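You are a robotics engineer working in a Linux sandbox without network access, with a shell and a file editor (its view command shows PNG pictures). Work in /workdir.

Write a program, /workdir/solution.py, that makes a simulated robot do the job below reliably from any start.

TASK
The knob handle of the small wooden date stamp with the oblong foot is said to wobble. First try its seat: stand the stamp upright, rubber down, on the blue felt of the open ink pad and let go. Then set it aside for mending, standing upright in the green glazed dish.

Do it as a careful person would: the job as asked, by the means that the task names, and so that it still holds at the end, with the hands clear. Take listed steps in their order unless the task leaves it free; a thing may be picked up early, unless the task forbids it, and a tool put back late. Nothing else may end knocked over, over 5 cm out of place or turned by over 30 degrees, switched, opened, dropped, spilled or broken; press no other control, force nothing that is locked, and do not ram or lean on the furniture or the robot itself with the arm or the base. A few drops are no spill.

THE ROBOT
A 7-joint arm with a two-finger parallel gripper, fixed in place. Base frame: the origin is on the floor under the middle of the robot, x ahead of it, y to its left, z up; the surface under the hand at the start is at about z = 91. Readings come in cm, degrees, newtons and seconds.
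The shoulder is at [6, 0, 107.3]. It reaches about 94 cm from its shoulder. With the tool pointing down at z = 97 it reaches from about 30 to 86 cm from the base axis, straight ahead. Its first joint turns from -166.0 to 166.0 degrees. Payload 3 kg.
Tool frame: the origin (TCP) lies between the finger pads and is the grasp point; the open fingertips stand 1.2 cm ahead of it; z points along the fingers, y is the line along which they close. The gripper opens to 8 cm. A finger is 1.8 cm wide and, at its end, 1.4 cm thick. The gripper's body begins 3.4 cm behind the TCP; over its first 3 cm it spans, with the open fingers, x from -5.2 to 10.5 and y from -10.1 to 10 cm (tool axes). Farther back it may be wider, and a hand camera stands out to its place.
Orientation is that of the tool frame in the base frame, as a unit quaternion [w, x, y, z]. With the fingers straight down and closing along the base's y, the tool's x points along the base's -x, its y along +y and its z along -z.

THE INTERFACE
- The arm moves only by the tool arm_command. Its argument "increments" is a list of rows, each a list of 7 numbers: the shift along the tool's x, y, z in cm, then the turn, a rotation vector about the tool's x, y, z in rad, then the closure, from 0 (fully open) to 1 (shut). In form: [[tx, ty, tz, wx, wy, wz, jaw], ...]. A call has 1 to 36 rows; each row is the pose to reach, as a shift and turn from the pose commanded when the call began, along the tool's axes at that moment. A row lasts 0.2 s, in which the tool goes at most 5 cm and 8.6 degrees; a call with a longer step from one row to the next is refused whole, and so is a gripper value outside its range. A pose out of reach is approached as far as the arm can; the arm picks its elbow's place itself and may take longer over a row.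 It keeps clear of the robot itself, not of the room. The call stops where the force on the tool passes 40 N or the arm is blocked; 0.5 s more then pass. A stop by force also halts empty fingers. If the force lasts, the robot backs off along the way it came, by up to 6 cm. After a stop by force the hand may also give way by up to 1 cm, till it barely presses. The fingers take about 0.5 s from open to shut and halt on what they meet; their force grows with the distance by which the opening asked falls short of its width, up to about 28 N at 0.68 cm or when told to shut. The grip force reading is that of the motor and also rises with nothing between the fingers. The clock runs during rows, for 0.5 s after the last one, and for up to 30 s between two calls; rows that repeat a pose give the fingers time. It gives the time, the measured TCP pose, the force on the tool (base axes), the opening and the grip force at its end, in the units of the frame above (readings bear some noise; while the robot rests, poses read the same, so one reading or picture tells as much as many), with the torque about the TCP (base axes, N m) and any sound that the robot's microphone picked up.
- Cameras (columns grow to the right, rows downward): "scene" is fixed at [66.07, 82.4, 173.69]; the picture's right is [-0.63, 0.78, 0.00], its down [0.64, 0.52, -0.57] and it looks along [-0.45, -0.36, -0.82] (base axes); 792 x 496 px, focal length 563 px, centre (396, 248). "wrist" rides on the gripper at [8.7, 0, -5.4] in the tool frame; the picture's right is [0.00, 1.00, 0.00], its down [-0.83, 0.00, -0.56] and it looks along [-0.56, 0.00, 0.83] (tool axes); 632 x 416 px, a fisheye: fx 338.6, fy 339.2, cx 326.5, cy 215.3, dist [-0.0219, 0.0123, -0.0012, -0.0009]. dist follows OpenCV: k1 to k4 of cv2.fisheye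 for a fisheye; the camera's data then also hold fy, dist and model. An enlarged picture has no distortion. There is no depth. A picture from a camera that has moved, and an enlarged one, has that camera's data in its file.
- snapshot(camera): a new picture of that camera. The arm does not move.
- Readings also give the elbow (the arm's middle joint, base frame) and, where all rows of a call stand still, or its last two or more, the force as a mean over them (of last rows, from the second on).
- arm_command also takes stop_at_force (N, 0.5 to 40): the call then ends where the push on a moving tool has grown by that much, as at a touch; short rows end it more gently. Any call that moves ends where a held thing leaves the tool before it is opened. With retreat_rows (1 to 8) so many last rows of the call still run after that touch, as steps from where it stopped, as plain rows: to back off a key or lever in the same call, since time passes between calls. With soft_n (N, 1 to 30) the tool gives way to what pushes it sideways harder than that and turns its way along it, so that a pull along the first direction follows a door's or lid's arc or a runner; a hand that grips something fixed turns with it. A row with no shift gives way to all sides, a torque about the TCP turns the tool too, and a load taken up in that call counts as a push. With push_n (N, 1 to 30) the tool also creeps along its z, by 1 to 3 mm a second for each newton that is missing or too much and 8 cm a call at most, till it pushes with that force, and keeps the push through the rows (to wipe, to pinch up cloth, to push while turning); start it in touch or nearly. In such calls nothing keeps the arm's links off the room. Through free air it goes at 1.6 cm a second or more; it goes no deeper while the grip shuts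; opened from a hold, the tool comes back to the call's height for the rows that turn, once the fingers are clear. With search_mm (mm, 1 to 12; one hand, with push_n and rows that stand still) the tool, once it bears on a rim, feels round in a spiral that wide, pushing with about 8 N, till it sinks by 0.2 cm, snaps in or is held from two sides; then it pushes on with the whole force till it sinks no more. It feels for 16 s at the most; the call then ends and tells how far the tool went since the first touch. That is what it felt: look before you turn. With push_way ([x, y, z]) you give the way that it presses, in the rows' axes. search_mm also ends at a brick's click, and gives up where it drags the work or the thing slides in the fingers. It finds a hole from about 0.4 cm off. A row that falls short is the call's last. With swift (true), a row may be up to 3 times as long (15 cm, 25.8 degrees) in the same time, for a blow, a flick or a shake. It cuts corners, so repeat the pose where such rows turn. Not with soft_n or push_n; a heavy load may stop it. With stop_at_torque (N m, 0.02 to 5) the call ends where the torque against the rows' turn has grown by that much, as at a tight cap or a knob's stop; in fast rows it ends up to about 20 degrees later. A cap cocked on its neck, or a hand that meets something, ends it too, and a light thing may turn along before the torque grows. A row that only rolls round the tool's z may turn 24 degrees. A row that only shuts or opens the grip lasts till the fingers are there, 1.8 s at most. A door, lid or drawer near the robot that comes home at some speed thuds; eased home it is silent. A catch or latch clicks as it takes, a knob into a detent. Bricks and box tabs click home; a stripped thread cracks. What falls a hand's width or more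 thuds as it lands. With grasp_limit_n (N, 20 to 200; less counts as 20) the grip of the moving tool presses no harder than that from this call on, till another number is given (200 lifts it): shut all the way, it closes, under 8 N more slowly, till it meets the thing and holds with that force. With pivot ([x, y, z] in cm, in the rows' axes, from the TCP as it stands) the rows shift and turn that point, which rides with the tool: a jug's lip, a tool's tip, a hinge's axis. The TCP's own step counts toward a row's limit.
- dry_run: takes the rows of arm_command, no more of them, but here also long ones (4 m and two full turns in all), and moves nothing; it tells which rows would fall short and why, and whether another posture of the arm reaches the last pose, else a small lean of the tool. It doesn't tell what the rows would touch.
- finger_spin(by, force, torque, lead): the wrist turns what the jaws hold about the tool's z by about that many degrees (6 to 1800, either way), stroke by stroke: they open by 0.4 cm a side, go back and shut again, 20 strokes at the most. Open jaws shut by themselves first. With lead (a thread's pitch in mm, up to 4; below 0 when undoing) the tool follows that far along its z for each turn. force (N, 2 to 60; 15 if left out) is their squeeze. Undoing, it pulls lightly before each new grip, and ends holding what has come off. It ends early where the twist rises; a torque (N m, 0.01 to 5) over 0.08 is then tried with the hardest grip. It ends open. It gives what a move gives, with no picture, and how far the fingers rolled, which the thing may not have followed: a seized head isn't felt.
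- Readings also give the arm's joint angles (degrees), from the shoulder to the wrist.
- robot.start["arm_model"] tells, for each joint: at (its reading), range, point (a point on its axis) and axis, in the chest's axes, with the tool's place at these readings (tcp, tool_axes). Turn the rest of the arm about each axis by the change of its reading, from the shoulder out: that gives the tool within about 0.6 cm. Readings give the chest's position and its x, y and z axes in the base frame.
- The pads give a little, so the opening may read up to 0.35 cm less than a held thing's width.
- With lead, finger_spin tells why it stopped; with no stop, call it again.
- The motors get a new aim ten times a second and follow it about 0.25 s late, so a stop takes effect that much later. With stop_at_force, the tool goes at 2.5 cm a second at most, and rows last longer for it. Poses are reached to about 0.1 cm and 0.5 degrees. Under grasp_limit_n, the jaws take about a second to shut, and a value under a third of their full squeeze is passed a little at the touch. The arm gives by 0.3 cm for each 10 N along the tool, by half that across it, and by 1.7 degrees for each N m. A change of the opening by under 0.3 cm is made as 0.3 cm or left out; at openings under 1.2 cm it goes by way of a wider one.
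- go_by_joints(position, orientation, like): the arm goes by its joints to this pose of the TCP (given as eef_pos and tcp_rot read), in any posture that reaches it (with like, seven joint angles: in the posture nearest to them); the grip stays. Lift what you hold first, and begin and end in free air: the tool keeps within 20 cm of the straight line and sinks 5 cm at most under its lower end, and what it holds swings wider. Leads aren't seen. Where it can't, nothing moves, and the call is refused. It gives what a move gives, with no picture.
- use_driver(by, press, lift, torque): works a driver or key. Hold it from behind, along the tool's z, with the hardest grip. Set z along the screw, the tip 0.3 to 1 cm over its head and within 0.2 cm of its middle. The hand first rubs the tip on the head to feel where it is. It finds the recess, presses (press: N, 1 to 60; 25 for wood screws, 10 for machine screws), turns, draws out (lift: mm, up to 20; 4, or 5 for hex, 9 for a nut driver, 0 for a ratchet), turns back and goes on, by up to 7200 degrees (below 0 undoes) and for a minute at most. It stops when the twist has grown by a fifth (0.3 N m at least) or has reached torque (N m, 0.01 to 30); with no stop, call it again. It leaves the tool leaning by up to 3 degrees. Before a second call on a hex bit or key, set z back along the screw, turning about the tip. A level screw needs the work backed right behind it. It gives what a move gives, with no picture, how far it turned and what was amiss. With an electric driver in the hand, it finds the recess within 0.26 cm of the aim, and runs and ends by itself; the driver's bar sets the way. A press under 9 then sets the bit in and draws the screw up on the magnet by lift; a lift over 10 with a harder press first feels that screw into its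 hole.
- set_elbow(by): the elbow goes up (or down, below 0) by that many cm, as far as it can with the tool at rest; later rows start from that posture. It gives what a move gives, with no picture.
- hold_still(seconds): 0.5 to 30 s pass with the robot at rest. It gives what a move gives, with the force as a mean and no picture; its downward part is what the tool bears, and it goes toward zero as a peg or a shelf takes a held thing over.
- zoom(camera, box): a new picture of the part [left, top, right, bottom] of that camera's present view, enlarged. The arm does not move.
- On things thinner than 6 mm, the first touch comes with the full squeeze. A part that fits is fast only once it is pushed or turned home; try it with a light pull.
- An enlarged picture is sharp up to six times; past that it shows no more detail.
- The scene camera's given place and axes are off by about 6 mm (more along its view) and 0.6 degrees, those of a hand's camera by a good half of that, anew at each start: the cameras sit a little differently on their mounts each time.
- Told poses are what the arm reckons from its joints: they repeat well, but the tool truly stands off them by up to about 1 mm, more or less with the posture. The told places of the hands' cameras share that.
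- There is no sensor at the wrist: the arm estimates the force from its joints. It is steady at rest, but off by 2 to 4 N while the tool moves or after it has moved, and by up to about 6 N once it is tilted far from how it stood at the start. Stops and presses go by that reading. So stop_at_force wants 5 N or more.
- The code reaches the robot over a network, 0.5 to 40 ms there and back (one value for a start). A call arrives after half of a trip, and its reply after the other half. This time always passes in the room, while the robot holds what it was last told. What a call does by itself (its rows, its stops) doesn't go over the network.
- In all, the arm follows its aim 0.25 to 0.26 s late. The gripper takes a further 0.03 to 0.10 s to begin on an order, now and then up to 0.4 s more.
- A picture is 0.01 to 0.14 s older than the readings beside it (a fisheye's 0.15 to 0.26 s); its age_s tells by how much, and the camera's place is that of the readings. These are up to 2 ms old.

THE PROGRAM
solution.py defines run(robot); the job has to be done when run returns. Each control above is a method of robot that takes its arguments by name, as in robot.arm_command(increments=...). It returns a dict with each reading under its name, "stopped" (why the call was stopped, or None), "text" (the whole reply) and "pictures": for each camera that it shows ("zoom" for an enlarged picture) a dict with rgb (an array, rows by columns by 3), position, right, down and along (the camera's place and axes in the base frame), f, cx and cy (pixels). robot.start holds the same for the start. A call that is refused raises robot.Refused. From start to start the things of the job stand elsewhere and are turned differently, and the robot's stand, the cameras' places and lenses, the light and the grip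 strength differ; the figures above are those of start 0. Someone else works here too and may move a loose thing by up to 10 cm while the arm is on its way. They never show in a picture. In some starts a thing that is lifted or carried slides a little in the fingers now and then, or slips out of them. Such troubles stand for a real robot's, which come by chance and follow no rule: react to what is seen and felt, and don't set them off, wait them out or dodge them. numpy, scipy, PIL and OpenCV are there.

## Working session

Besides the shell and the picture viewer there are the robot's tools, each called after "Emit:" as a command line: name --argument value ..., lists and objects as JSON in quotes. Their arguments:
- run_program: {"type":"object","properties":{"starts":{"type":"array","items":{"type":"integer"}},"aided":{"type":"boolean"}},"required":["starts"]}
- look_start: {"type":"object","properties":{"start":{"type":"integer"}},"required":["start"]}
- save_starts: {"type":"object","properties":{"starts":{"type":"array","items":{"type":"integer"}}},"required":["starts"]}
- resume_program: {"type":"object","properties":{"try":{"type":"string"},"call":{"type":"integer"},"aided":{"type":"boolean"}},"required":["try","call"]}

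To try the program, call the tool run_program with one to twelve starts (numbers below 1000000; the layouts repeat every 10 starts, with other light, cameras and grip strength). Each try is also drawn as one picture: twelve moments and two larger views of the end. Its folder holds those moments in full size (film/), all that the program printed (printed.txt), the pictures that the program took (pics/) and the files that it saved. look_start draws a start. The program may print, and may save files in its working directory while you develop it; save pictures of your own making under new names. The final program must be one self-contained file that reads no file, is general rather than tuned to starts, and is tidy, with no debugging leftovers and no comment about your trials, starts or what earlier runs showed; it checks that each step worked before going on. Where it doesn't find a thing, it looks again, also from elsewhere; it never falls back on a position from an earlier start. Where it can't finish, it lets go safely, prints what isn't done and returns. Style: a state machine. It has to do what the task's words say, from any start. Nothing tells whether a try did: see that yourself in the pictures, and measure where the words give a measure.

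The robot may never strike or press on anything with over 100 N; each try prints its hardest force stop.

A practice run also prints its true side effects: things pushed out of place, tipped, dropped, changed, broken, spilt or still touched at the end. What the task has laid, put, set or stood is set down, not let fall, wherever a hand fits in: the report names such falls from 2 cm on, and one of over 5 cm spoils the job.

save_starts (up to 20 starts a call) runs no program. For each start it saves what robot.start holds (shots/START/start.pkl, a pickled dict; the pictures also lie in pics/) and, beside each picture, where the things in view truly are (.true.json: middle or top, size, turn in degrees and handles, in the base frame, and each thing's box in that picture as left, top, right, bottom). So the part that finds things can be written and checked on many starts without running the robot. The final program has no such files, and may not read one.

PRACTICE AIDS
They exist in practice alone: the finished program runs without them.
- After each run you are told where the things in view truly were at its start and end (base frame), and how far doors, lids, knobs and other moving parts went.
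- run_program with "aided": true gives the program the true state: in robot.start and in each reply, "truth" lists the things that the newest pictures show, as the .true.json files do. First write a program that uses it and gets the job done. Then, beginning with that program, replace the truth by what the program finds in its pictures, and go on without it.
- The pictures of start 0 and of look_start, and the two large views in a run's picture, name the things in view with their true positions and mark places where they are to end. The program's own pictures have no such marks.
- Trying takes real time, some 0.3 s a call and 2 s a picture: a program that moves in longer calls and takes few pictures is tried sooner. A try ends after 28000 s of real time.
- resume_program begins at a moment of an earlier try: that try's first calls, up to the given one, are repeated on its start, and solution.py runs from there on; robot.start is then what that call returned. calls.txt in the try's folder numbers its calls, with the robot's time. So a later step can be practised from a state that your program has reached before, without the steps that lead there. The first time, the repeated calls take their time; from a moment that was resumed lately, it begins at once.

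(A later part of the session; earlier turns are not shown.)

```bash
cd /workdir; cat dev/p2_hand.py; cat dev/dbg.py
```

```text
# ---------------------------------------------------------------- the arm

OPEN, PALM = 8.0, -3.4                     # the widest gap; where the gripper's body begins on the tool's z
HIGH, LOW = COUNTER + 14.0, COUNTER + 10.0  # tool heights at which a held stamp clears the dish / all else
EASY_RADIUS = 58.0                         # the wrist turns freely at this distance from the shoulder
PALM_POINTS = np.array(list(product((-5.2, -2.5, 0, 2.5, 5, 7.5, 10.5), np.linspace(-10, 10, 9), [PALM])))
WRIST_POINTS = np.array([[0, 0, -7.0], [5, 0, -5], [-5, 0, -5], [0, 5, -5], [0, -5, -5]])


def finger_points(gap):
    """The corners of both fingers in the tool frame."""
    finger = np.array([[x, gap / 2 + y, z] for x in (-0.9, 0.9)
                       for y, z in ((0, 1.2), (1.4, 1.2), (0, PALM), (3.0, -2.0))])
    return np.array([finger, finger * [1, -1, 1]])


class Kinematics:
    """The arm's joints as robot.start describes them; works on many poses at once."""

    def __init__(self, start):
        model, chest = start["arm_model"], np.array(start["chest position"])
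        self.at = np.radians(model["at"])
        self.low, self.high = np.array(model["range"]).T
        self.points = np.array(model["point"]) + chest
        self.axes = np.array(model["axis"])
        self.tcp = np.array(model["tcp"]) + chest
        self.tool = Rotation.from_matrix(np.array(model["tool_axes"]).T).as_matrix()
        self.shoulder, elbow, wrist = self.points[[1, 3, 5]]
        self.span = np.linalg.norm(elbow - self.shoulder) + np.linalg.norm(wrist - elbow)

    def forward(self, q):
        rot, shift = np.tile(np.eye(3), (len(q), 1, 1)), np.zeros((len(q), 3))
        points, axes = [], []
        for i, (point, axis) in enumerate(zip(self.points, self.axes)):
            points.append(rot @ point + shift)
            axes.append(rot @ axis)
            rot = rot @ Rotation.from_rotvec(np.outer(q[:, i] - self.at[i], axis)).as_matrix()
            shift = points[-1] - rot @ point
        return rot @ self.tcp + shift, rot @ self.tool, np.stack(points, 1), np.stack(axes, 1)

    def solve(self, places, orientations, rolls):
        """Elbow-up joint angles with the last joint near `rolls`; also the wrist's place and success."""
        out = places - self.shoulder
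        q = np.radians(np.tile([0.0, 15, 0, 95, 0, 65, 0], (len(places), 1)))
        q[:, 0], q[:, 6] = np.arctan2(out[:, 1], out[:, 0]), np.radians(rolls)
        for step in range(40):
            tcp, tool, points, axes = self.forward(q)
            twist = Rotation.from_matrix(orientations @ tool.transpose(0, 2, 1)).as_rotvec()
            error = np.concatenate([(places - tcp) / 40, twist, -q[:, 2:3] * 0.05 * (step < 32)], 1)
            jac = np.zeros((len(q), 7, 7))
            jac[:, :3] = np.cross(axes, tcp[:, None] - points).transpose(0, 2, 1) / 40
            jac[:, 3:6] = axes.transpose(0, 2, 1)
            jac[:, 6, 2] = 0.05 * (step < 32)
            normal = jac.transpose(0, 2, 1) @ jac + 1e-3 * np.eye(7)
            move = np.linalg.solve(normal, jac.transpose(0, 2, 1) @ error[..., None])[..., 0]
            q += move / np.maximum(1, np.abs(move).max(1, keepdims=True) / 0.25)
            q[:, 3] = np.maximum(q[:, 3], np.radians(30))
        return np.degrees(q), points[:, 5], np.linalg.norm(error, axis=1) < 0.004


class Hand:
    """Moves the tool along poses in the base frame and keeps the latest readings."""

    def __init__(self, robot):
        self.robot = robot
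        self.arm = Kinematics(robot.start)
        self.jaw = 0.0
        self.note(robot.start)

    def note(self, reply):
        w, x, y, z = reply["tcp_rot"]
        self.pose = Pose(np.array(reply["eef_pos"]), Rotation.from_quat([x, y, z, w]).as_matrix())
        self.gap, self.joints, self.stopped = reply["finger_gap"], reply["joint angles"], reply["stopped"]

    @property
    def laden(self):
        return self.jaw == 1 and self.gap > 0.8

    def fingers(self):
        return self.pose.outer(finger_points(self.gap))

    def rows(self, poses):
        """The poses as rows from the present one; turns run on past half a circle."""
        rows, last = [], np.zeros(3)
        for pose in poses:
            local = self.pose.inverse().then(pose)
            twist = np.radians(twist_of(local.axes))
            last = min(twist, twist - 2 * np.pi * unit(twist), key=lambda v: np.linalg.norm(v - last))
            rows.append([*local.place.tolist(), *last.tolist(), self.jaw])
        return rows

    def reaches(self, poses):
        try:
            return "would fall short" not in self.robot.dry_run(increments=self.rows(poses))
        except self.robot.Refused:
            return False

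    def follow(self, poses, step=3.0, **options):
        """Runs through the poses, `step` cm a row; tells whether the tool arrived without a stop."""
        fine, last = [], self.pose
        for pose in poses:
            shift, twist = pose.place - last.place, twist_of(last.axes.T @ pose.axes)
            count = int(max(np.linalg.norm(shift) / step, np.linalg.norm(twist) / 7)) + 1
            fine += [Pose(last.place + shift * s, last.axes @ turn(twist * s))
                     for s in np.arange(1, count + 1) / count]
            last = pose
        for first in range(0, len(fine), 24):
            part = fine[first:first + 24]
            try:
                self.note(self.robot.arm_command(increments=self.rows(part), **options))
            except self.robot.Refused:
                return False
            miss = self.pose.inverse().then(part[-1])
            if self.stopped or np.linalg.norm(miss.place) > 0.7 or np.linalg.norm(twist_of(miss.axes)) > 3:
                return False
        return True

    def set_gap(self, gap):
        if self.jaw != 1 - gap / OPEN:
            self.jaw = 1 - gap / OPEN
            self.note(self.robot.arm_command(increments=self.rows([self.pose] * 2)))

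    def wait(self, seconds):
        self.note(self.robot.hold_still(seconds=seconds))

    def rise(self, height=HIGH):
        return self.pose.place[2] > height - 0.3 or self.follow([self.pose.at_least(height)], step=2.0)

    def lower_to_touch(self, pose):
        """Creeps down onto the support expected at `pose`; tells whether it was felt there."""
        for force in (5, 6, 7):
            before = self.pose.place[2]
            self.follow([pose.raised(-0.9)], step=0.12, stop_at_force=force)
            height = self.pose.place[2] - pose.place[2]
            if not self.stopped or not self.laden:
                return False
            if height < 0.3 or before - self.pose.place[2] < 0.15:
                return height < 0.9
        return False

    def bearing(self, place):
        return heading(place - self.arm.shoulder)

    def roll_at(self, pose, near=-45.0):
        """How far the wrist is wound up: 0 with the camera toward the robot, -180 with it away."""
        return near + wrap(self.bearing(pose.place) + 180 - yaw_and_tilt(pose.axes)[0] - near)

    @property
    def roll(self):
        return self.roll_at(self.pose, self.joints[6])

    def routes(self, end, height):
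        """Ways to a pose that stay above `height`: straight, or turning where the wrist is freest."""
        yaw, tilt = yaw_and_tilt(self.pose.axes)
        end_yaw, end_tilt = yaw_and_tilt(end.axes)
        sweep = wrap(self.bearing(end.place) - self.bearing(self.pose.place)) + self.roll - self.roll_at(end)
        sweep += wrap(end_yaw - yaw - sweep)
        first, last = self.pose.at_least(height), end.at_least(height)
        shares = np.linspace(0, 1, int(abs(sweep) / 30) + 4)

        def posed(place, share, tilted=1):
            return Pose(place, tool_axes(yaw + sweep * share) @ turn(tilted * (tilt + share * (end_tilt - tilt))))

        line = np.linspace(first.place, last.place, 21)
        radii = apart(line, self.arm.shoulder)
        middle = line[np.abs(radii - EASY_RADIUS).argmin()]
        outward = (middle - self.arm.shoulder) * [1, 1, 0]
        easy = middle - outward + unit(outward) * EASY_RADIUS + UP * max(0.0, HIGH - middle[2])
        ways = [[posed(first.place + s * (last.place - first.place), s) for s in shares[1:]],
                [posed(middle, s) for s in shares],
                [posed(middle, s, 0) for s in shares],
                [posed(easy, s, 0) for s in shares]]
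        if not self.laden and abs(sweep) > 60 and max(np.linalg.norm(tilt), np.linalg.norm(end_tilt)) > 10:
            ways = ways[2:] + ways[:2]
        return [[first, *way, last, end] for way in ways]

    def travel(self, end, height=HIGH):
        """Goes to a pose by the first route that is in reach; tells whether the tool arrived."""
        for route in self.routes(end, height):
            if self.reaches(route):
                return self.follow(route, step=3.0 if self.laden else 4.0)
        return False

    def strain(self, poses, ground, gap):
        """How awkward each tool pose is; infinite where it is out of reach or meets the `ground`."""
        places, axes = np.array([p.place for p in poses]), np.array([p.axes for p in poses])
        joints, wrist, solved = self.arm.solve(places, axes, [self.roll_at(p) for p in poses])
        room = np.minimum(joints - self.arm.low, self.arm.high - joints).min(1)
        slack = self.arm.span - np.linalg.norm(wrist - self.arm.shoulder, axis=1)
        body, tips = [places[:, None] + points @ axes.transpose(0, 2, 1)
                      for points in (PALM_POINTS, finger_points(gap).reshape(-1, 3))]
        body_clear, tips_clear = [(points[..., 2] - ground(points)).min(1)
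                                  for points in (np.hstack([body, wrist[:, None] + WRIST_POINTS]), tips)]
        cost = (0.5 * np.maximum(0, 30 - room) + 4 * np.maximum(0, 3 - slack) ** 2
                + 0.1 * np.maximum(0, np.abs(joints[:, 4]) - 40) + 10 * np.maximum(0, 1.5 - body_clear))
        return np.where(solved & (room > 6) & (slack > 0.2) & (body_clear > 0) & (tips_clear > 0.1), cost, np.inf)


# ======== dev only
import pickle as _pk, traceback as _tb, time as _tm
class _Proxy:
    def __init__(s, r):
        s._r=r; s.start=r.start; s.Refused=r.Refused; s.T={}; s.log=[]; s.job=None; s.f=open('trace.txt','w'); s.state=''; s.clock=0; s.upd(r.start)
    def upd(s,r):
        for t in r.get('truth',[]): s.T[t['name']+('T' if 'top' in t else '')]=t
        s.clock=r.get('clock',s.clock)
    def p(s,*a): print(*a,file=s.f,flush=True)
    def __getattr__(s,n):
        def call(**k):
            try: r=getattr(s._r,n)(**k)
            except s.Refused as e: s.p('   REFUSED',n,str(e)[:150]); raise
            s.upd(r); s.calls=s.__dict__.get('calls',0)+1
            if n=='snapshot':
                c=k['camera'];h=s.job.hand
                s.log.append(dict(tag=s.state,cam=c,pic=r['pictures'][c],truth=r.get('truth',[]),pose=tuple(h.pose),gap=h.gap,jaw=h.jaw,mount=s.job.mount and tuple(s.job.mount),held=s.job.held and tuple(s.job.held),stamp=s.job.stamp and tuple(s.job.stamp)))
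            elif n=='dry_run':
                if 'would fall short' in r: s.p('   dry:',r['text'][:140])
            elif r.get('stopped') or 'out of reach' in r['text']: s.p('   stop:',(r['stopped'] or '')[:60],[l[:130] for l in r['text'].split('\n') if 'out of reach' in l],r['eef_pos'],r['ft_force'],'gap',r['finger_gap'])
            return r
        return call
def run(robot):
    np.set_printoptions(precision=2,suppress=True,linewidth=200)
    P=_Proxy(robot); J=Job(P); P.job=J
    def wrapm(n):
        f=getattr(J,n)
        def g():
            P.state=n; t0=_tm.process_time(); r=f(); h=J.hand; t=P.T.get('date stamp'); o=''
            st=h.pose.then(J.held) if h.laden and J.held else J.stamp
            if t and st: o=f"err{st.outer(UP*3.5)-t['centre']} dyaw{wrap(st.yaw-t['yaw'],180):.0f} tilt{st.tilt:.0f}/{t['tilt']} true{t['centre']}"
            for k,kk in (('felt','ink padT'),('dish','quince bowlT')):
                if J.places[k] and kk in P.T and (n=='survey' or k==J.goal): o+=f" {k}{apart(J.places[k].place,P.T[kk]['top']):.1f}"
            P.p(f"{n}->{r.name if r else ''} c{P.calls} t{P.clock:.0f} cpu{_tm.process_time()-t0:.1f} pic{len(P.log)} {J.goal} {o} gap{h.gap} z{h.pose.place[2]:.1f} lean{yaw_and_tilt(h.pose.axes)[1][1]:.0f} q{np.round(h.joints).astype(int)}")
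            return r
        setattr(J,n,g)
    for n in ('survey','inspect','pick','carry','set_down','slipped','give_up'): wrapm(n)
    _ss=search_stamp
    def ss(patches,*a,**k):
        r=_ss(patches,*a,**k)
        if len(patches)>1: P.p('   fit',r[0].place,f'tilt{r[0].tilt:.0f} match{r[1]:.2f}','mount',J.mount and np.r_[J.mount.place,twist_of(J.mount.axes)])
        return r
    globals()['search_stamp']=ss
    if '_pre' in globals(): _pre(J,P)
    try: J.run()
    except Exception: P.p(_tb.format_exc()); raise
    finally: _pk.dump(P.log,open('log.pkl','wb')); globals()['search_stamp']=_ss
```

```bash
cd /workdir; cat dev/p3_job.py
```

```text
# ---------------------------------------------------------------- ways to hold and to place the stamp

STANDING = 8.0       # tilt up to which the stamp counts as upright
GOOD_MATCH = 0.66
LEANS = (0, 12, 20, 28, 35, 42, 48, 54)
# Which way is up in the stamp's frame as it is let go on the counter, each with a cost. Tipped a
# little it rocks onto its rubber; laid flat it has to be taken once more.
UPS = [(UP, 0)] + [(turn(np.multiply(tip, side)) @ UP, cost) for side in (1, -1) for tip, cost in (
    ([13, 0, 0], 12), ([0, 14, 0], 6), ([0, 27, 0], 14), ([91, 0, 0], 100), ([0, 113, 0], 100))]


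class Hold(NamedTuple):
    tool: Pose
    width: float
    gap: float
    cost: float


def knob_hold(stamp, yaw, lean, short=0.0):
    axes = tool_axes(yaw, lean)
    return Hold(Pose(stamp.outer(KNOB) - short * axes[:, 2], axes), 2.7, OPEN, abs(lean) + 10 * short)


def standing_holds(stamp):
    return [knob_hold(stamp, yaw, lean) for yaw in range(0, 360, 10) for lean in LEANS]


def fallen_holds(stamp):
    """By the knob, leaning along the handle so that the hand can tip the stamp up; or across the foot."""
    along = heading(stamp.axes[:, 2])
    yaws = range(0, 360, 30) if stamp.tilt < 35 else (along, along + 180)
    holds = [knob_hold(stamp, yaw, lean, short)._replace(gap=5.5, cost=0.1 * abs(lean) + 10 * short)
             for yaw in yaws for lean in (-15, 0, 12, 24, 32, 38, 43) for short in (0, 0.25, 0.5)]
    edge = int(abs(stamp.axes[2, 1]) < abs(stamp.axes[2, 0]))
    upward = stamp.axes[:, 1 - edge] * np.sign(stamp.axes[2, 1 - edge])
    width = 2 * FOOT_HALF[edge]
    for side, lean, depth in product((1, -1), (-12, 0, 12, 24, 36), (0.8, 0.3, -0.1)):
        across = stamp.axes[:, edge] * side
        down = unit(across * across[2] - UP)
        axes = np.column_stack([np.cross(across, down), across, down]) @ turn([0, lean, 0])
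        place = stamp.outer(UP * (RUBBER_TOP + FOOT_TOP) / 2) + upward * (FOOT_HALF[1 - edge] - depth)
        holds.append(Hold(Pose(place, axes), width, min(OPEN, width + 2.8), 10 + 0.3 * abs(lean) - 5 * depth))
    return [hold for hold in holds if hold.tool.inner(stamp.outer(STAMP_HULL))[:, 2].min() > PALM + 0.3]


def resting(axes, spot):
    """The stamp, turned like `axes`, touching the counter with its middle over `spot`."""
    place = np.array([*(spot - axes @ MIDDLE)[:2], COUNTER - (STAMP_HULL @ axes[2]).min()])
    return Pose(place, axes)


# ---------------------------------------------------------------- the job

class State(Enum):
    SURVEY = auto()
    INSPECT = auto()
    PICK = auto()
    CARRY = auto()
    SET_DOWN = auto()
    SLIPPED = auto()
    DONE = auto()
    GIVE_UP = auto()


class Job:
    """The state machine. Each state is a method that returns the next state."""

    FINDERS = {"felt": find_felt, "dish": find_dish}

    def __init__(self, robot):
        self.robot, self.hand = robot, Hand(robot)
        self.lens = self.hand.pose.inverse().then(View(robot.start["pictures"]["wrist"]).told)
        self.mount = None                          # the hand camera's correction, once measured
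        self.places = {"felt": None, "dish": None}
        self.from_afar = {}                        # where the scene camera last saw them
        self.seen_close = set()
        self.others = []                           # wooden things other than the stamp
        self.leads, self.rejected = [], []         # where the stamp may be, and where it was not
        self.lookouts = self.round_of_lookouts()
        self.stamp = self.home = None
        self.held = None                           # the stamp in the tool frame
        self.hold_point = KNOB                     # where the fingers are on the stamp
        self.failed_holds, self.failed_goals = [], set()
        self.release_gap = OPEN
        self.goal = None                           # "felt", "dish" or "counter"
        self.put = None                            # the tool's pose for letting go
        self.released_on = None
        self.seat_tried = False
        self.attempts = 0
        self.trouble = "too many attempts"

    def run(self):
        state = State.SURVEY
        for _ in range(150):
            if state in (State.DONE, State.GIVE_UP):
                break
            state = getattr(self, state.name.lower())()
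        if state is State.DONE:
            print("Done: the stamp stood free on the felt and now stands in the dish.")
        else:
            self.give_up()

    # ---- looking

    def round_of_lookouts(self):
        return [self.hand.arm.shoulder * [1, 1, 0] + spin(bearing) @ [radius, 0, COUNTER]
                for radius, bearings in ((58, (50, 85, 15, -20)), (78, (0, 25, 50, 75, 100)))
                for bearing in bearings]

    def scene_view(self):
        """A picture from the fixed camera; shifts the felt and the dish if it shows them moved."""
        view = View(self.robot.snapshot(camera="scene")["pictures"]["scene"])
        for name, finder in self.FINDERS.items():
            found, before = finder(view), self.from_afar.get(name)
            if found is None:
                continue
            self.from_afar[name] = found
            known = self.places[name]
            if known is None or (apart(found.place, known.place) > 5 if before is None
                                 else apart(found.place, before.place) > 2):
                self.places[name] = found
                self.seen_close.discard(name)
        return view

    def wrist_view(self):
        picture = self.robot.snapshot(camera="wrist")["pictures"]["wrist"]
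        return View(picture) if self.mount is None else View(picture, self.mount)

    def measure(self, view, name):
        """Takes the felt's or the dish's place from a near view; tells whether it showed there."""
        found = self.FINDERS[name](view)
        if found is None or apart(found.place, view.camera.place) > 1.2 * (view.camera.place[2] - found.place[2]):
            return False
        if self.places[name] is not None and apart(found.place, self.places[name].place) > 5:
            self.from_afar.pop(name, None)
        self.places[name] = found
        self.seen_close.add(name)
        return True

    def look_at(self, place, distance, unlike=None):
        """Aims the hand camera at a place, from another side than the view `unlike`; None if it can't."""
        sight = Pose(self.lens.outer(unit(np.array([0, -0.09, 1])) * distance), np.eye(3))
        poses, costs = [], []
        for yaw, lean in product(range(0, 360, 15), (-20, 0, 15, 30, 45)):
            pose = Pose(place, tool_axes(yaw, lean)).then(sight.inverse()).at_least(HIGH)
            parallax = 90.0 if unlike is None else np.degrees(np.arccos(np.clip(
                unit(pose.outer(self.lens.place) - place) @ unit(unlike.camera.place - place), -1, 1)))
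            poses.append(pose)
            costs.append(abs(lean) + 0.05 * abs(self.hand.roll_at(pose) - self.hand.roll) + 4 * max(0, 38 - parallax))
        costs += self.hand.strain(poses, self.ground, OPEN)
        for i in np.argsort(costs)[:4]:
            if np.isfinite(costs[i]) and self.hand.travel(poses[i]):
                self.hand.wait(0.5)
                return self.wrist_view()
        return None

    def note_leads(self, view, around, extent):
        """Lists the wooden things in a view, the likeliest to be the stamp first."""
        known = [self.stamp] if self.stamp else [pose for pose in self.places.values() if pose]
        expected = np.mean([pose.place for pose in known or [self.hand.pose]], 0)
        blobs = [blob for blob in find_wood(view, around, extent)
                 if 25 < apart(blob, self.hand.arm.shoulder) < 98 and -50 < self.hand.bearing(blob) < 125]
        self.others = [other for other in self.others if view.fisheye and apart(other, around) > extent] + blobs
        ranked = [(search_stamp([Patch(view, blob)], blob, keep=1)[1] - 0.003 * apart(blob, expected), blob)
                  for blob in blobs if not any(apart(blob, place) < 4 for place in self.rejected)]
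        self.leads += [blob for _, blob in sorted(ranked, key=lambda pair: -pair[0])[:3]]

    def stamp_unmoved(self):
        """Whether a new picture still shows the stamp where it was measured."""
        patch = Patch(self.wrist_view(), self.stamp.outer(MIDDLE), self.hand.fingers())
        seen = fit_stamp([patch], self.stamp, ON_A_LEVEL, 0.6)[0]
        return patch.match(seen) > 0.5 and apart(seen.outer(KNOB), self.stamp.outer(KNOB)) < 0.7

    def measure_held(self, view):
        """Follows the stamp as it slides in the fingers; tells whether it shows there."""
        expected = self.hand.pose.then(self.held)
        patch = Patch(view, expected.outer(MIDDLE), self.hand.fingers())

        def unlikeliness(pose):
            slide = (pose.outer(self.hold_point) - expected.outer(self.hold_point)) @ self.hand.pose.axes
            twist = twist_of(expected.axes.T @ pose.axes)
            return 0.01 * np.linalg.norm(np.r_[slide / [0.3, 0.15, 0.2], twist / 8])

        def fit(twist):
            axes = turn(twist) @ expected.axes
            start = Pose(expected.outer(self.hold_point) - axes @ self.hold_point, axes)
            return fit_stamp([patch], start, 0.4 * ANY_WAY, 0.6, self.hold_point, unlikeliness)

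        fits = [fit(np.zeros(3))]
        if patch.match(fits[0][0]) < 0.75:
            fits += [fit(axis * angle) for axis in (self.hand.pose.axes[:, 1], expected.axes[:, 2])
                     for angle in (-40, -20, 20, 40)]
        seen = max(fits, key=lambda pair: pair[1])[0]
        if patch.match(seen) < 0.45:
            return False
        self.held = self.hand.pose.inverse().then(seen)
        return True

    # ---- planning

    def ground(self, points):
        """The height of what stands on the counter under the points."""
        height = np.full(points.shape[:-1], COUNTER)
        felt, dish = self.places["felt"], self.places["dish"]
        if felt:
            height[(np.abs(felt.inner(points)[..., :2]) < PAD_HALF + 0.3).all(-1)] = PAD_TOP
        for other in self.others:
            height[apart(points, other) < 3.2] = CLUTTER_TOP
        if dish:
            height = np.maximum(height, COUNTER + np.interp(apart(points, dish.place), *DISH_SECTION))
        return height

    def free_spots(self):
        """Clear places on the counter, between the pad, the dish and where the stamp first stood."""
        felt, dish = self.places["felt"].place, self.places["dish"].place
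        spots = np.array([self.home + a * (felt - self.home) + b * (dish - self.home)
                          for a, b in product(np.arange(0, 0.8, 0.08), repeat=2) if a + b < 1])
        cost = (3 * np.maximum(0, 25 - apart(spots, dish)) + 3 * np.maximum(0, 18 - apart(spots, felt))
                + 0.4 * np.abs(apart(spots, self.hand.arm.shoulder) - EASY_RADIUS)
                + 0.2 * apart(spots, self.stamp.place))
        for other in self.others:
            cost += 6 * np.maximum(0, 11 - apart(spots, other))
        chosen = []
        for i in np.argsort(cost):
            if len(chosen) < 3 and all(apart(spots[i], spot) > 5 for spot, _ in chosen):
                chosen.append((spots[i], cost[i]))
        return chosen

    def targets(self, stamp):
        """The poses in which the stamp may be let go at the present goal, each with a cost."""
        if self.goal == "felt":
            felt = self.places["felt"]
            return [(Pose(felt.place, spin(felt.yaw + half + skew)), abs(skew))
                    for half in (0, 180) for skew in (0, -6, 6, -12, 12)]
        if self.goal == "dish":
            return [(Pose(self.places["dish"].place, spin(stamp.yaw + yaw)), 0) for yaw in range(0, 360, 10)]
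        targets, flat, spots = [], [], self.free_spots()
        for up, cost in UPS:
            tip = Rotation.align_vectors(UP, stamp.axes @ up)[0]
            lying = up[2] < 0.5
            if np.degrees(tip.magnitude()) < (45 if lying else stamp.tilt + 1):
                (flat if lying else targets).extend(
                    (resting(spin(yaw) @ tip.as_matrix() @ stamp.axes, spot), cost + spot_cost)
                    for yaw in range(0, 360, 20) for spot, spot_cost in spots)
        if flat:
            next_holds = [knob_hold(pose, heading(pose.axes[:, 2]) + 180, 40, 0.6).tool for pose, _ in flat]
            strains = self.hand.strain(next_holds, self.ground, 5.5)
            targets += [(pose, cost + 2 * strain) for (pose, cost), strain in zip(flat, strains) if strain < np.inf]
        return targets

    def visit_strain(self, poses, gap):
        """The strain of coming down on each pose from above."""
        both = self.hand.strain(poses + [pose.at_least(HIGH) for pose in poses], self.ground, gap)
        return both.reshape(2, -1).max(0)

    def best_put(self, held, targets, roll, gap):
        """The cheapest tool pose that brings a stamp held so to one of the targets, and its cost."""
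        poses = [pose.then(held.inverse()) for pose, _ in targets]
        costs = self.visit_strain(poses, gap) + [
            cost + 0.04 * abs(self.hand.roll_at(pose) - roll) for pose, (_, cost) in zip(poses, targets)]
        return poses[costs.argmin()], costs.min()

    def best_hold(self):
        """The hold that is easiest both here and at the goal, or None."""
        holds = standing_holds(self.stamp) if self.stamp.tilt < STANDING else fallen_holds(self.stamp)
        targets = self.targets(self.stamp)
        if not holds or not targets:
            return None
        costs = np.array([hold.cost + 0.02 * abs(self.hand.roll_at(hold.tool) - self.hand.roll) for hold in holds])
        for gap in {hold.gap for hold in holds}:
            group = [i for i, hold in enumerate(holds) if hold.gap == gap]
            costs[group] += self.visit_strain([holds[i].tool for i in group], gap)
        for failed in self.failed_holds:
            costs += [60 * (np.linalg.norm(hold.tool.place - failed.place) < 1.5
                            and np.linalg.norm(twist_of(failed.axes.T @ hold.tool.axes)) < 25) for hold in holds]
        best, least = None, np.inf
        for i in np.argsort(costs):
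            if costs[i] >= least:
                break
            hold = holds[i]
            held = hold.tool.inverse().then(self.stamp)
            total = costs[i] + self.best_put(held, targets, self.hand.roll_at(hold.tool), hold.gap)[1]
            if total < least:
                best, least = hold, total
        return best

    def carry_height(self, start, end):
        """Just above the low things where the way stays well off the dish, else above the dish."""
        way = np.linspace(start, end, 20)
        return LOW if self.goal == "felt" and apart(way, self.places["dish"].place).min() > 19 else HIGH

    def stands_on(self, name):
        """Whether the stamp stands upright, its whole foot on the felt or on the dish's floor."""
        support = self.places[name]
        foot = support.inner(self.stamp.outer(STAMP_HULL[-4:]))
        inside = np.abs(foot[:, :2]) < FELT_HALF + 0.15 if name == "felt" else np.hypot(*foot.T[:2]) < 5.5
        return self.stamp.tilt < STANDING and inside.all() and abs(foot[:, 2].mean()) < 0.8

    # ---- the states

    def survey(self):
        """Finds the felt, the dish and what may be the stamp; looks from elsewhere for what is missing."""
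        self.hand.rise()
        self.hand.set_gap(OPEN)
        scene = self.scene_view()
        if not self.leads:
            self.note_leads(scene, self.hand.arm.shoulder, 100)
        for name in ("dish", "felt"):
            if self.places[name] and name not in self.seen_close:
                view = self.look_at(self.places[name].place, 32)
                if view is None or not self.measure(view, name):
                    self.places[name] = self.places[name] if view is None else None
        if self.leads and all(self.places.values()):
            return State.INSPECT
        if not self.lookouts:
            self.trouble = "not found: " + ", ".join(
                [name for name, pose in self.places.items() if pose is None] + ["stamp"] * (not self.leads))
            return State.GIVE_UP
        lookout = self.lookouts.pop(0)
        if len(self.lookouts) % 4 == 0:
            self.rejected = []
        view = self.look_at(lookout, 38)
        if view:
            for name in self.FINDERS:
                self.measure(view, name)
            if not self.leads:
                self.note_leads(view, lookout, 24)
        return State.SURVEY

    def inspect(self):
        """Measures the likeliest lead from two sides and decides what is to be done with the stamp."""
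        self.hand.rise()
        self.hand.set_gap(OPEN)
        lead = self.leads.pop(0)
        views, stamp = self.view_twice(lead), None
        if views:
            stamp, match = search_stamp([Patch(view, blob) for view, blob in views], self.crossing(views))
        if stamp is None or match < GOOD_MATCH:
            self.rejected.append(views[0][1] if views else lead)
            self.released_on = None
            return State.INSPECT if self.leads else State.SURVEY
        if stamp.tilt < STANDING:
            stamp = Pose(stamp.outer(KNOB) - KNOB, spin(stamp.yaw))
        self.stamp, self.leads, self.rejected = stamp, [], []
        self.home = stamp.place if self.home is None else self.home
        self.lookouts = self.round_of_lookouts()
        view = views[-1][0]
        for name in self.FINDERS:
            any(self.measure(one, name) for one, _ in views)
        view.blank(stamp.outer(MIDDLE + 1.15 * (STAMP_HULL - MIDDLE)))
        self.others = [other for other in self.others if apart(other, lead) > 14 and apart(other, stamp.place) > 14]
        self.others += find_wood(view, stamp.place, 15)

        released_on, self.released_on = self.released_on, None
        if released_on in self.FINDERS and self.stands_on(released_on):
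            if released_on == "dish":
                return State.DONE
            self.seat_tried = True
        return State.PICK

    def view_twice(self, place):
        """Two views of the wooden thing nearest to a place, each with the thing's middle in it."""
        views = []
        for _ in range(4):
            view = self.look_at(place, 28 if views else 22, views[0][0] if views else None)
            blobs = [blob for blob in (find_wood(view, place, 16) if view else [])
                     if views or not any(apart(blob, other) < 3 for other in self.rejected)]
            if not blobs:
                return None
            blob = min(blobs, key=lambda b: apart(b, place))
            views = views + [(view, blob)] if apart(blob, place) < 3.5 else []
            place = blob
            if len(views) == 2:
                if self.mount is None:
                    self.mount = find_mount(views[0][0], view, place)
                    for one, _ in views if self.mount else ():
                        one.camera = one.told.then(self.mount)
                return views
        return None

    @staticmethod
    def crossing(views):
        """The point nearest to the lines of sight."""
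        sights = [unit(blob - view.camera.place) for view, blob in views]
        across = [np.eye(3) - np.outer(sight, sight) for sight in sights] + [0.02 * np.eye(3)]
        through = [blob for _, blob in views] + [views[0][1]]
        return np.linalg.solve(sum(across), sum(a @ point for a, point in zip(across, through)))

    def look_again(self, place):
        self.leads = [np.array([*place[:2], COUNTER + MIDDLE[2]])]
        return State.INSPECT

    def pick(self):
        """Takes the stamp in a way that suits its next place, and lifts it."""
        hand = self.hand
        self.scene_view()
        self.goal = "counter" if self.stamp.tilt >= STANDING else "dish" if self.seat_tried else "felt"
        if self.goal != "counter" and self.goal not in self.seen_close:
            self.look_again(self.stamp.outer(MIDDLE))
            return State.SURVEY
        hold = self.best_hold()
        if hold is None and self.goal != "counter" and self.goal not in self.failed_goals:
            self.failed_goals.add(self.goal)
            self.goal = "counter"
            hold = self.best_hold()
        if hold is None:
            self.trouble = "the arm finds no way to take the stamp there"
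            return State.GIVE_UP
        hand.set_gap(hold.gap)
        if not hand.travel(hold.tool.at_least(HIGH)):
            self.failed_holds.append(hold.tool)
            return State.PICK
        if not self.stamp_unmoved():
            return self.look_again(self.stamp.outer(MIDDLE))
        if not (hand.follow([hold.tool.raised(4.0)], step=2.0) and hand.follow([hold.tool], 0.5, stop_at_force=8)):
            self.failed_holds.append(hold.tool)
            return self.look_again(self.stamp.outer(MIDDLE))
        if not self.stamp_unmoved():
            return self.look_again(self.stamp.outer(MIDDLE))
        hand.set_gap(0)
        if abs(hand.gap - hold.width) > 0.5:
            self.failed_holds.append(hold.tool)
            hand.set_gap(hold.gap)
            return self.look_again(self.stamp.outer(MIDDLE))
        self.held, self.release_gap = hand.pose.inverse().then(self.stamp), hold.gap
        self.hold_point = self.stamp.inner(hand.pose.place)
        self.put, self.attempts = None, 0
        hand.rise(self.carry_height(hand.pose.place, self.places["felt"].place))
        return State.CARRY

    def carry(self):
        """Looks at the goal and the held stamp, then moves a stage nearer: over the goal, then just above it."""
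        hand = self.hand
        if not hand.laden:
            return State.SLIPPED
        view = self.wrist_view()
        held_seen = self.measure_held(view)
        goal_seen = self.goal == "counter" or self.measure(view, self.goal)
        over_goal = self.put is not None and apart(hand.pose.place, self.put.place) < 1
        if not goal_seen:
            self.scene_view()
            if over_goal and self.goal in self.seen_close:
                hand.rise(HIGH + 5)
                if not hand.laden:
                    return State.SLIPPED
                self.measure(self.wrist_view(), self.goal)
                goal_seen = False
        self.attempts += 1
        put, cost = None, np.inf
        targets = self.targets(hand.pose.then(self.held))
        if targets and self.attempts <= 8:
            put, cost = self.best_put(self.held, targets, hand.roll, self.release_gap)
        if cost == np.inf:
            if self.goal == "counter":
                self.trouble = "no place to set the stamp down"
                return State.GIVE_UP
            self.seen_close.discard(self.goal)
            self.goal, self.put, self.attempts = "counter", None, 0
            return State.CARRY
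        self.put = put
        off, twist = apart(hand.pose.place, put.place), np.linalg.norm(twist_of(put.axes.T @ hand.pose.axes))
        if off > 2 or twist > 15 or not goal_seen:
            height = self.carry_height(hand.pose.place, put.place)
            hand.travel(put.at_least(height), height)
        elif hand.pose.place[2] > put.place[2] + 2.5:
            hand.follow([put.at_least(hand.pose.place[2]), put.raised(2.0)], step=1.5)
        elif held_seen or self.attempts > 4:
            return State.SET_DOWN
        return State.CARRY

    def set_down(self):
        """Lowers the stamp until its support is felt, lets go and draws the hand back."""
        hand = self.hand
        touched = (hand.follow([self.put.raised(2.0), self.put.raised(1.1)], 0.5, stop_at_force=7)
                   and hand.lower_to_touch(self.put))
        if not touched:
            if hand.laden:
                hand.rise()
            return State.CARRY
        self.stamp = hand.pose.then(self.held)
        hand.set_gap(self.release_gap)
        hand.wait(1.0)
        self.released_on, self.failed_holds = self.goal, []
        return self.look_again(self.stamp.outer(MIDDLE))

    def slipped(self):
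        """The fingers are empty: lets the stamp come to rest and looks for it below."""
        print("The stamp slipped out of the fingers; looking for it.")
        self.stamp, self.failed_holds = self.hand.pose.then(self.held), []
        self.hand.wait(2.0)
        return self.look_again(self.hand.pose.place)

    def give_up(self):
        """Sets a held stamp down on what lies below, clears the hand and tells what is left."""
        hand = self.hand
        if hand.laden:
            hand.follow([hand.pose.raised(COUNTER + 1.5 - hand.pose.place[2])], step=0.4, stop_at_force=6)
            hand.set_gap(self.release_gap)
        hand.rise()
        left = "standing the stamp in the dish"
        print(f"Not done: {left if self.seat_tried else 'trying the seat on the felt, and ' + left} ({self.trouble}).")


def run(robot):
    Job(robot).run()
```

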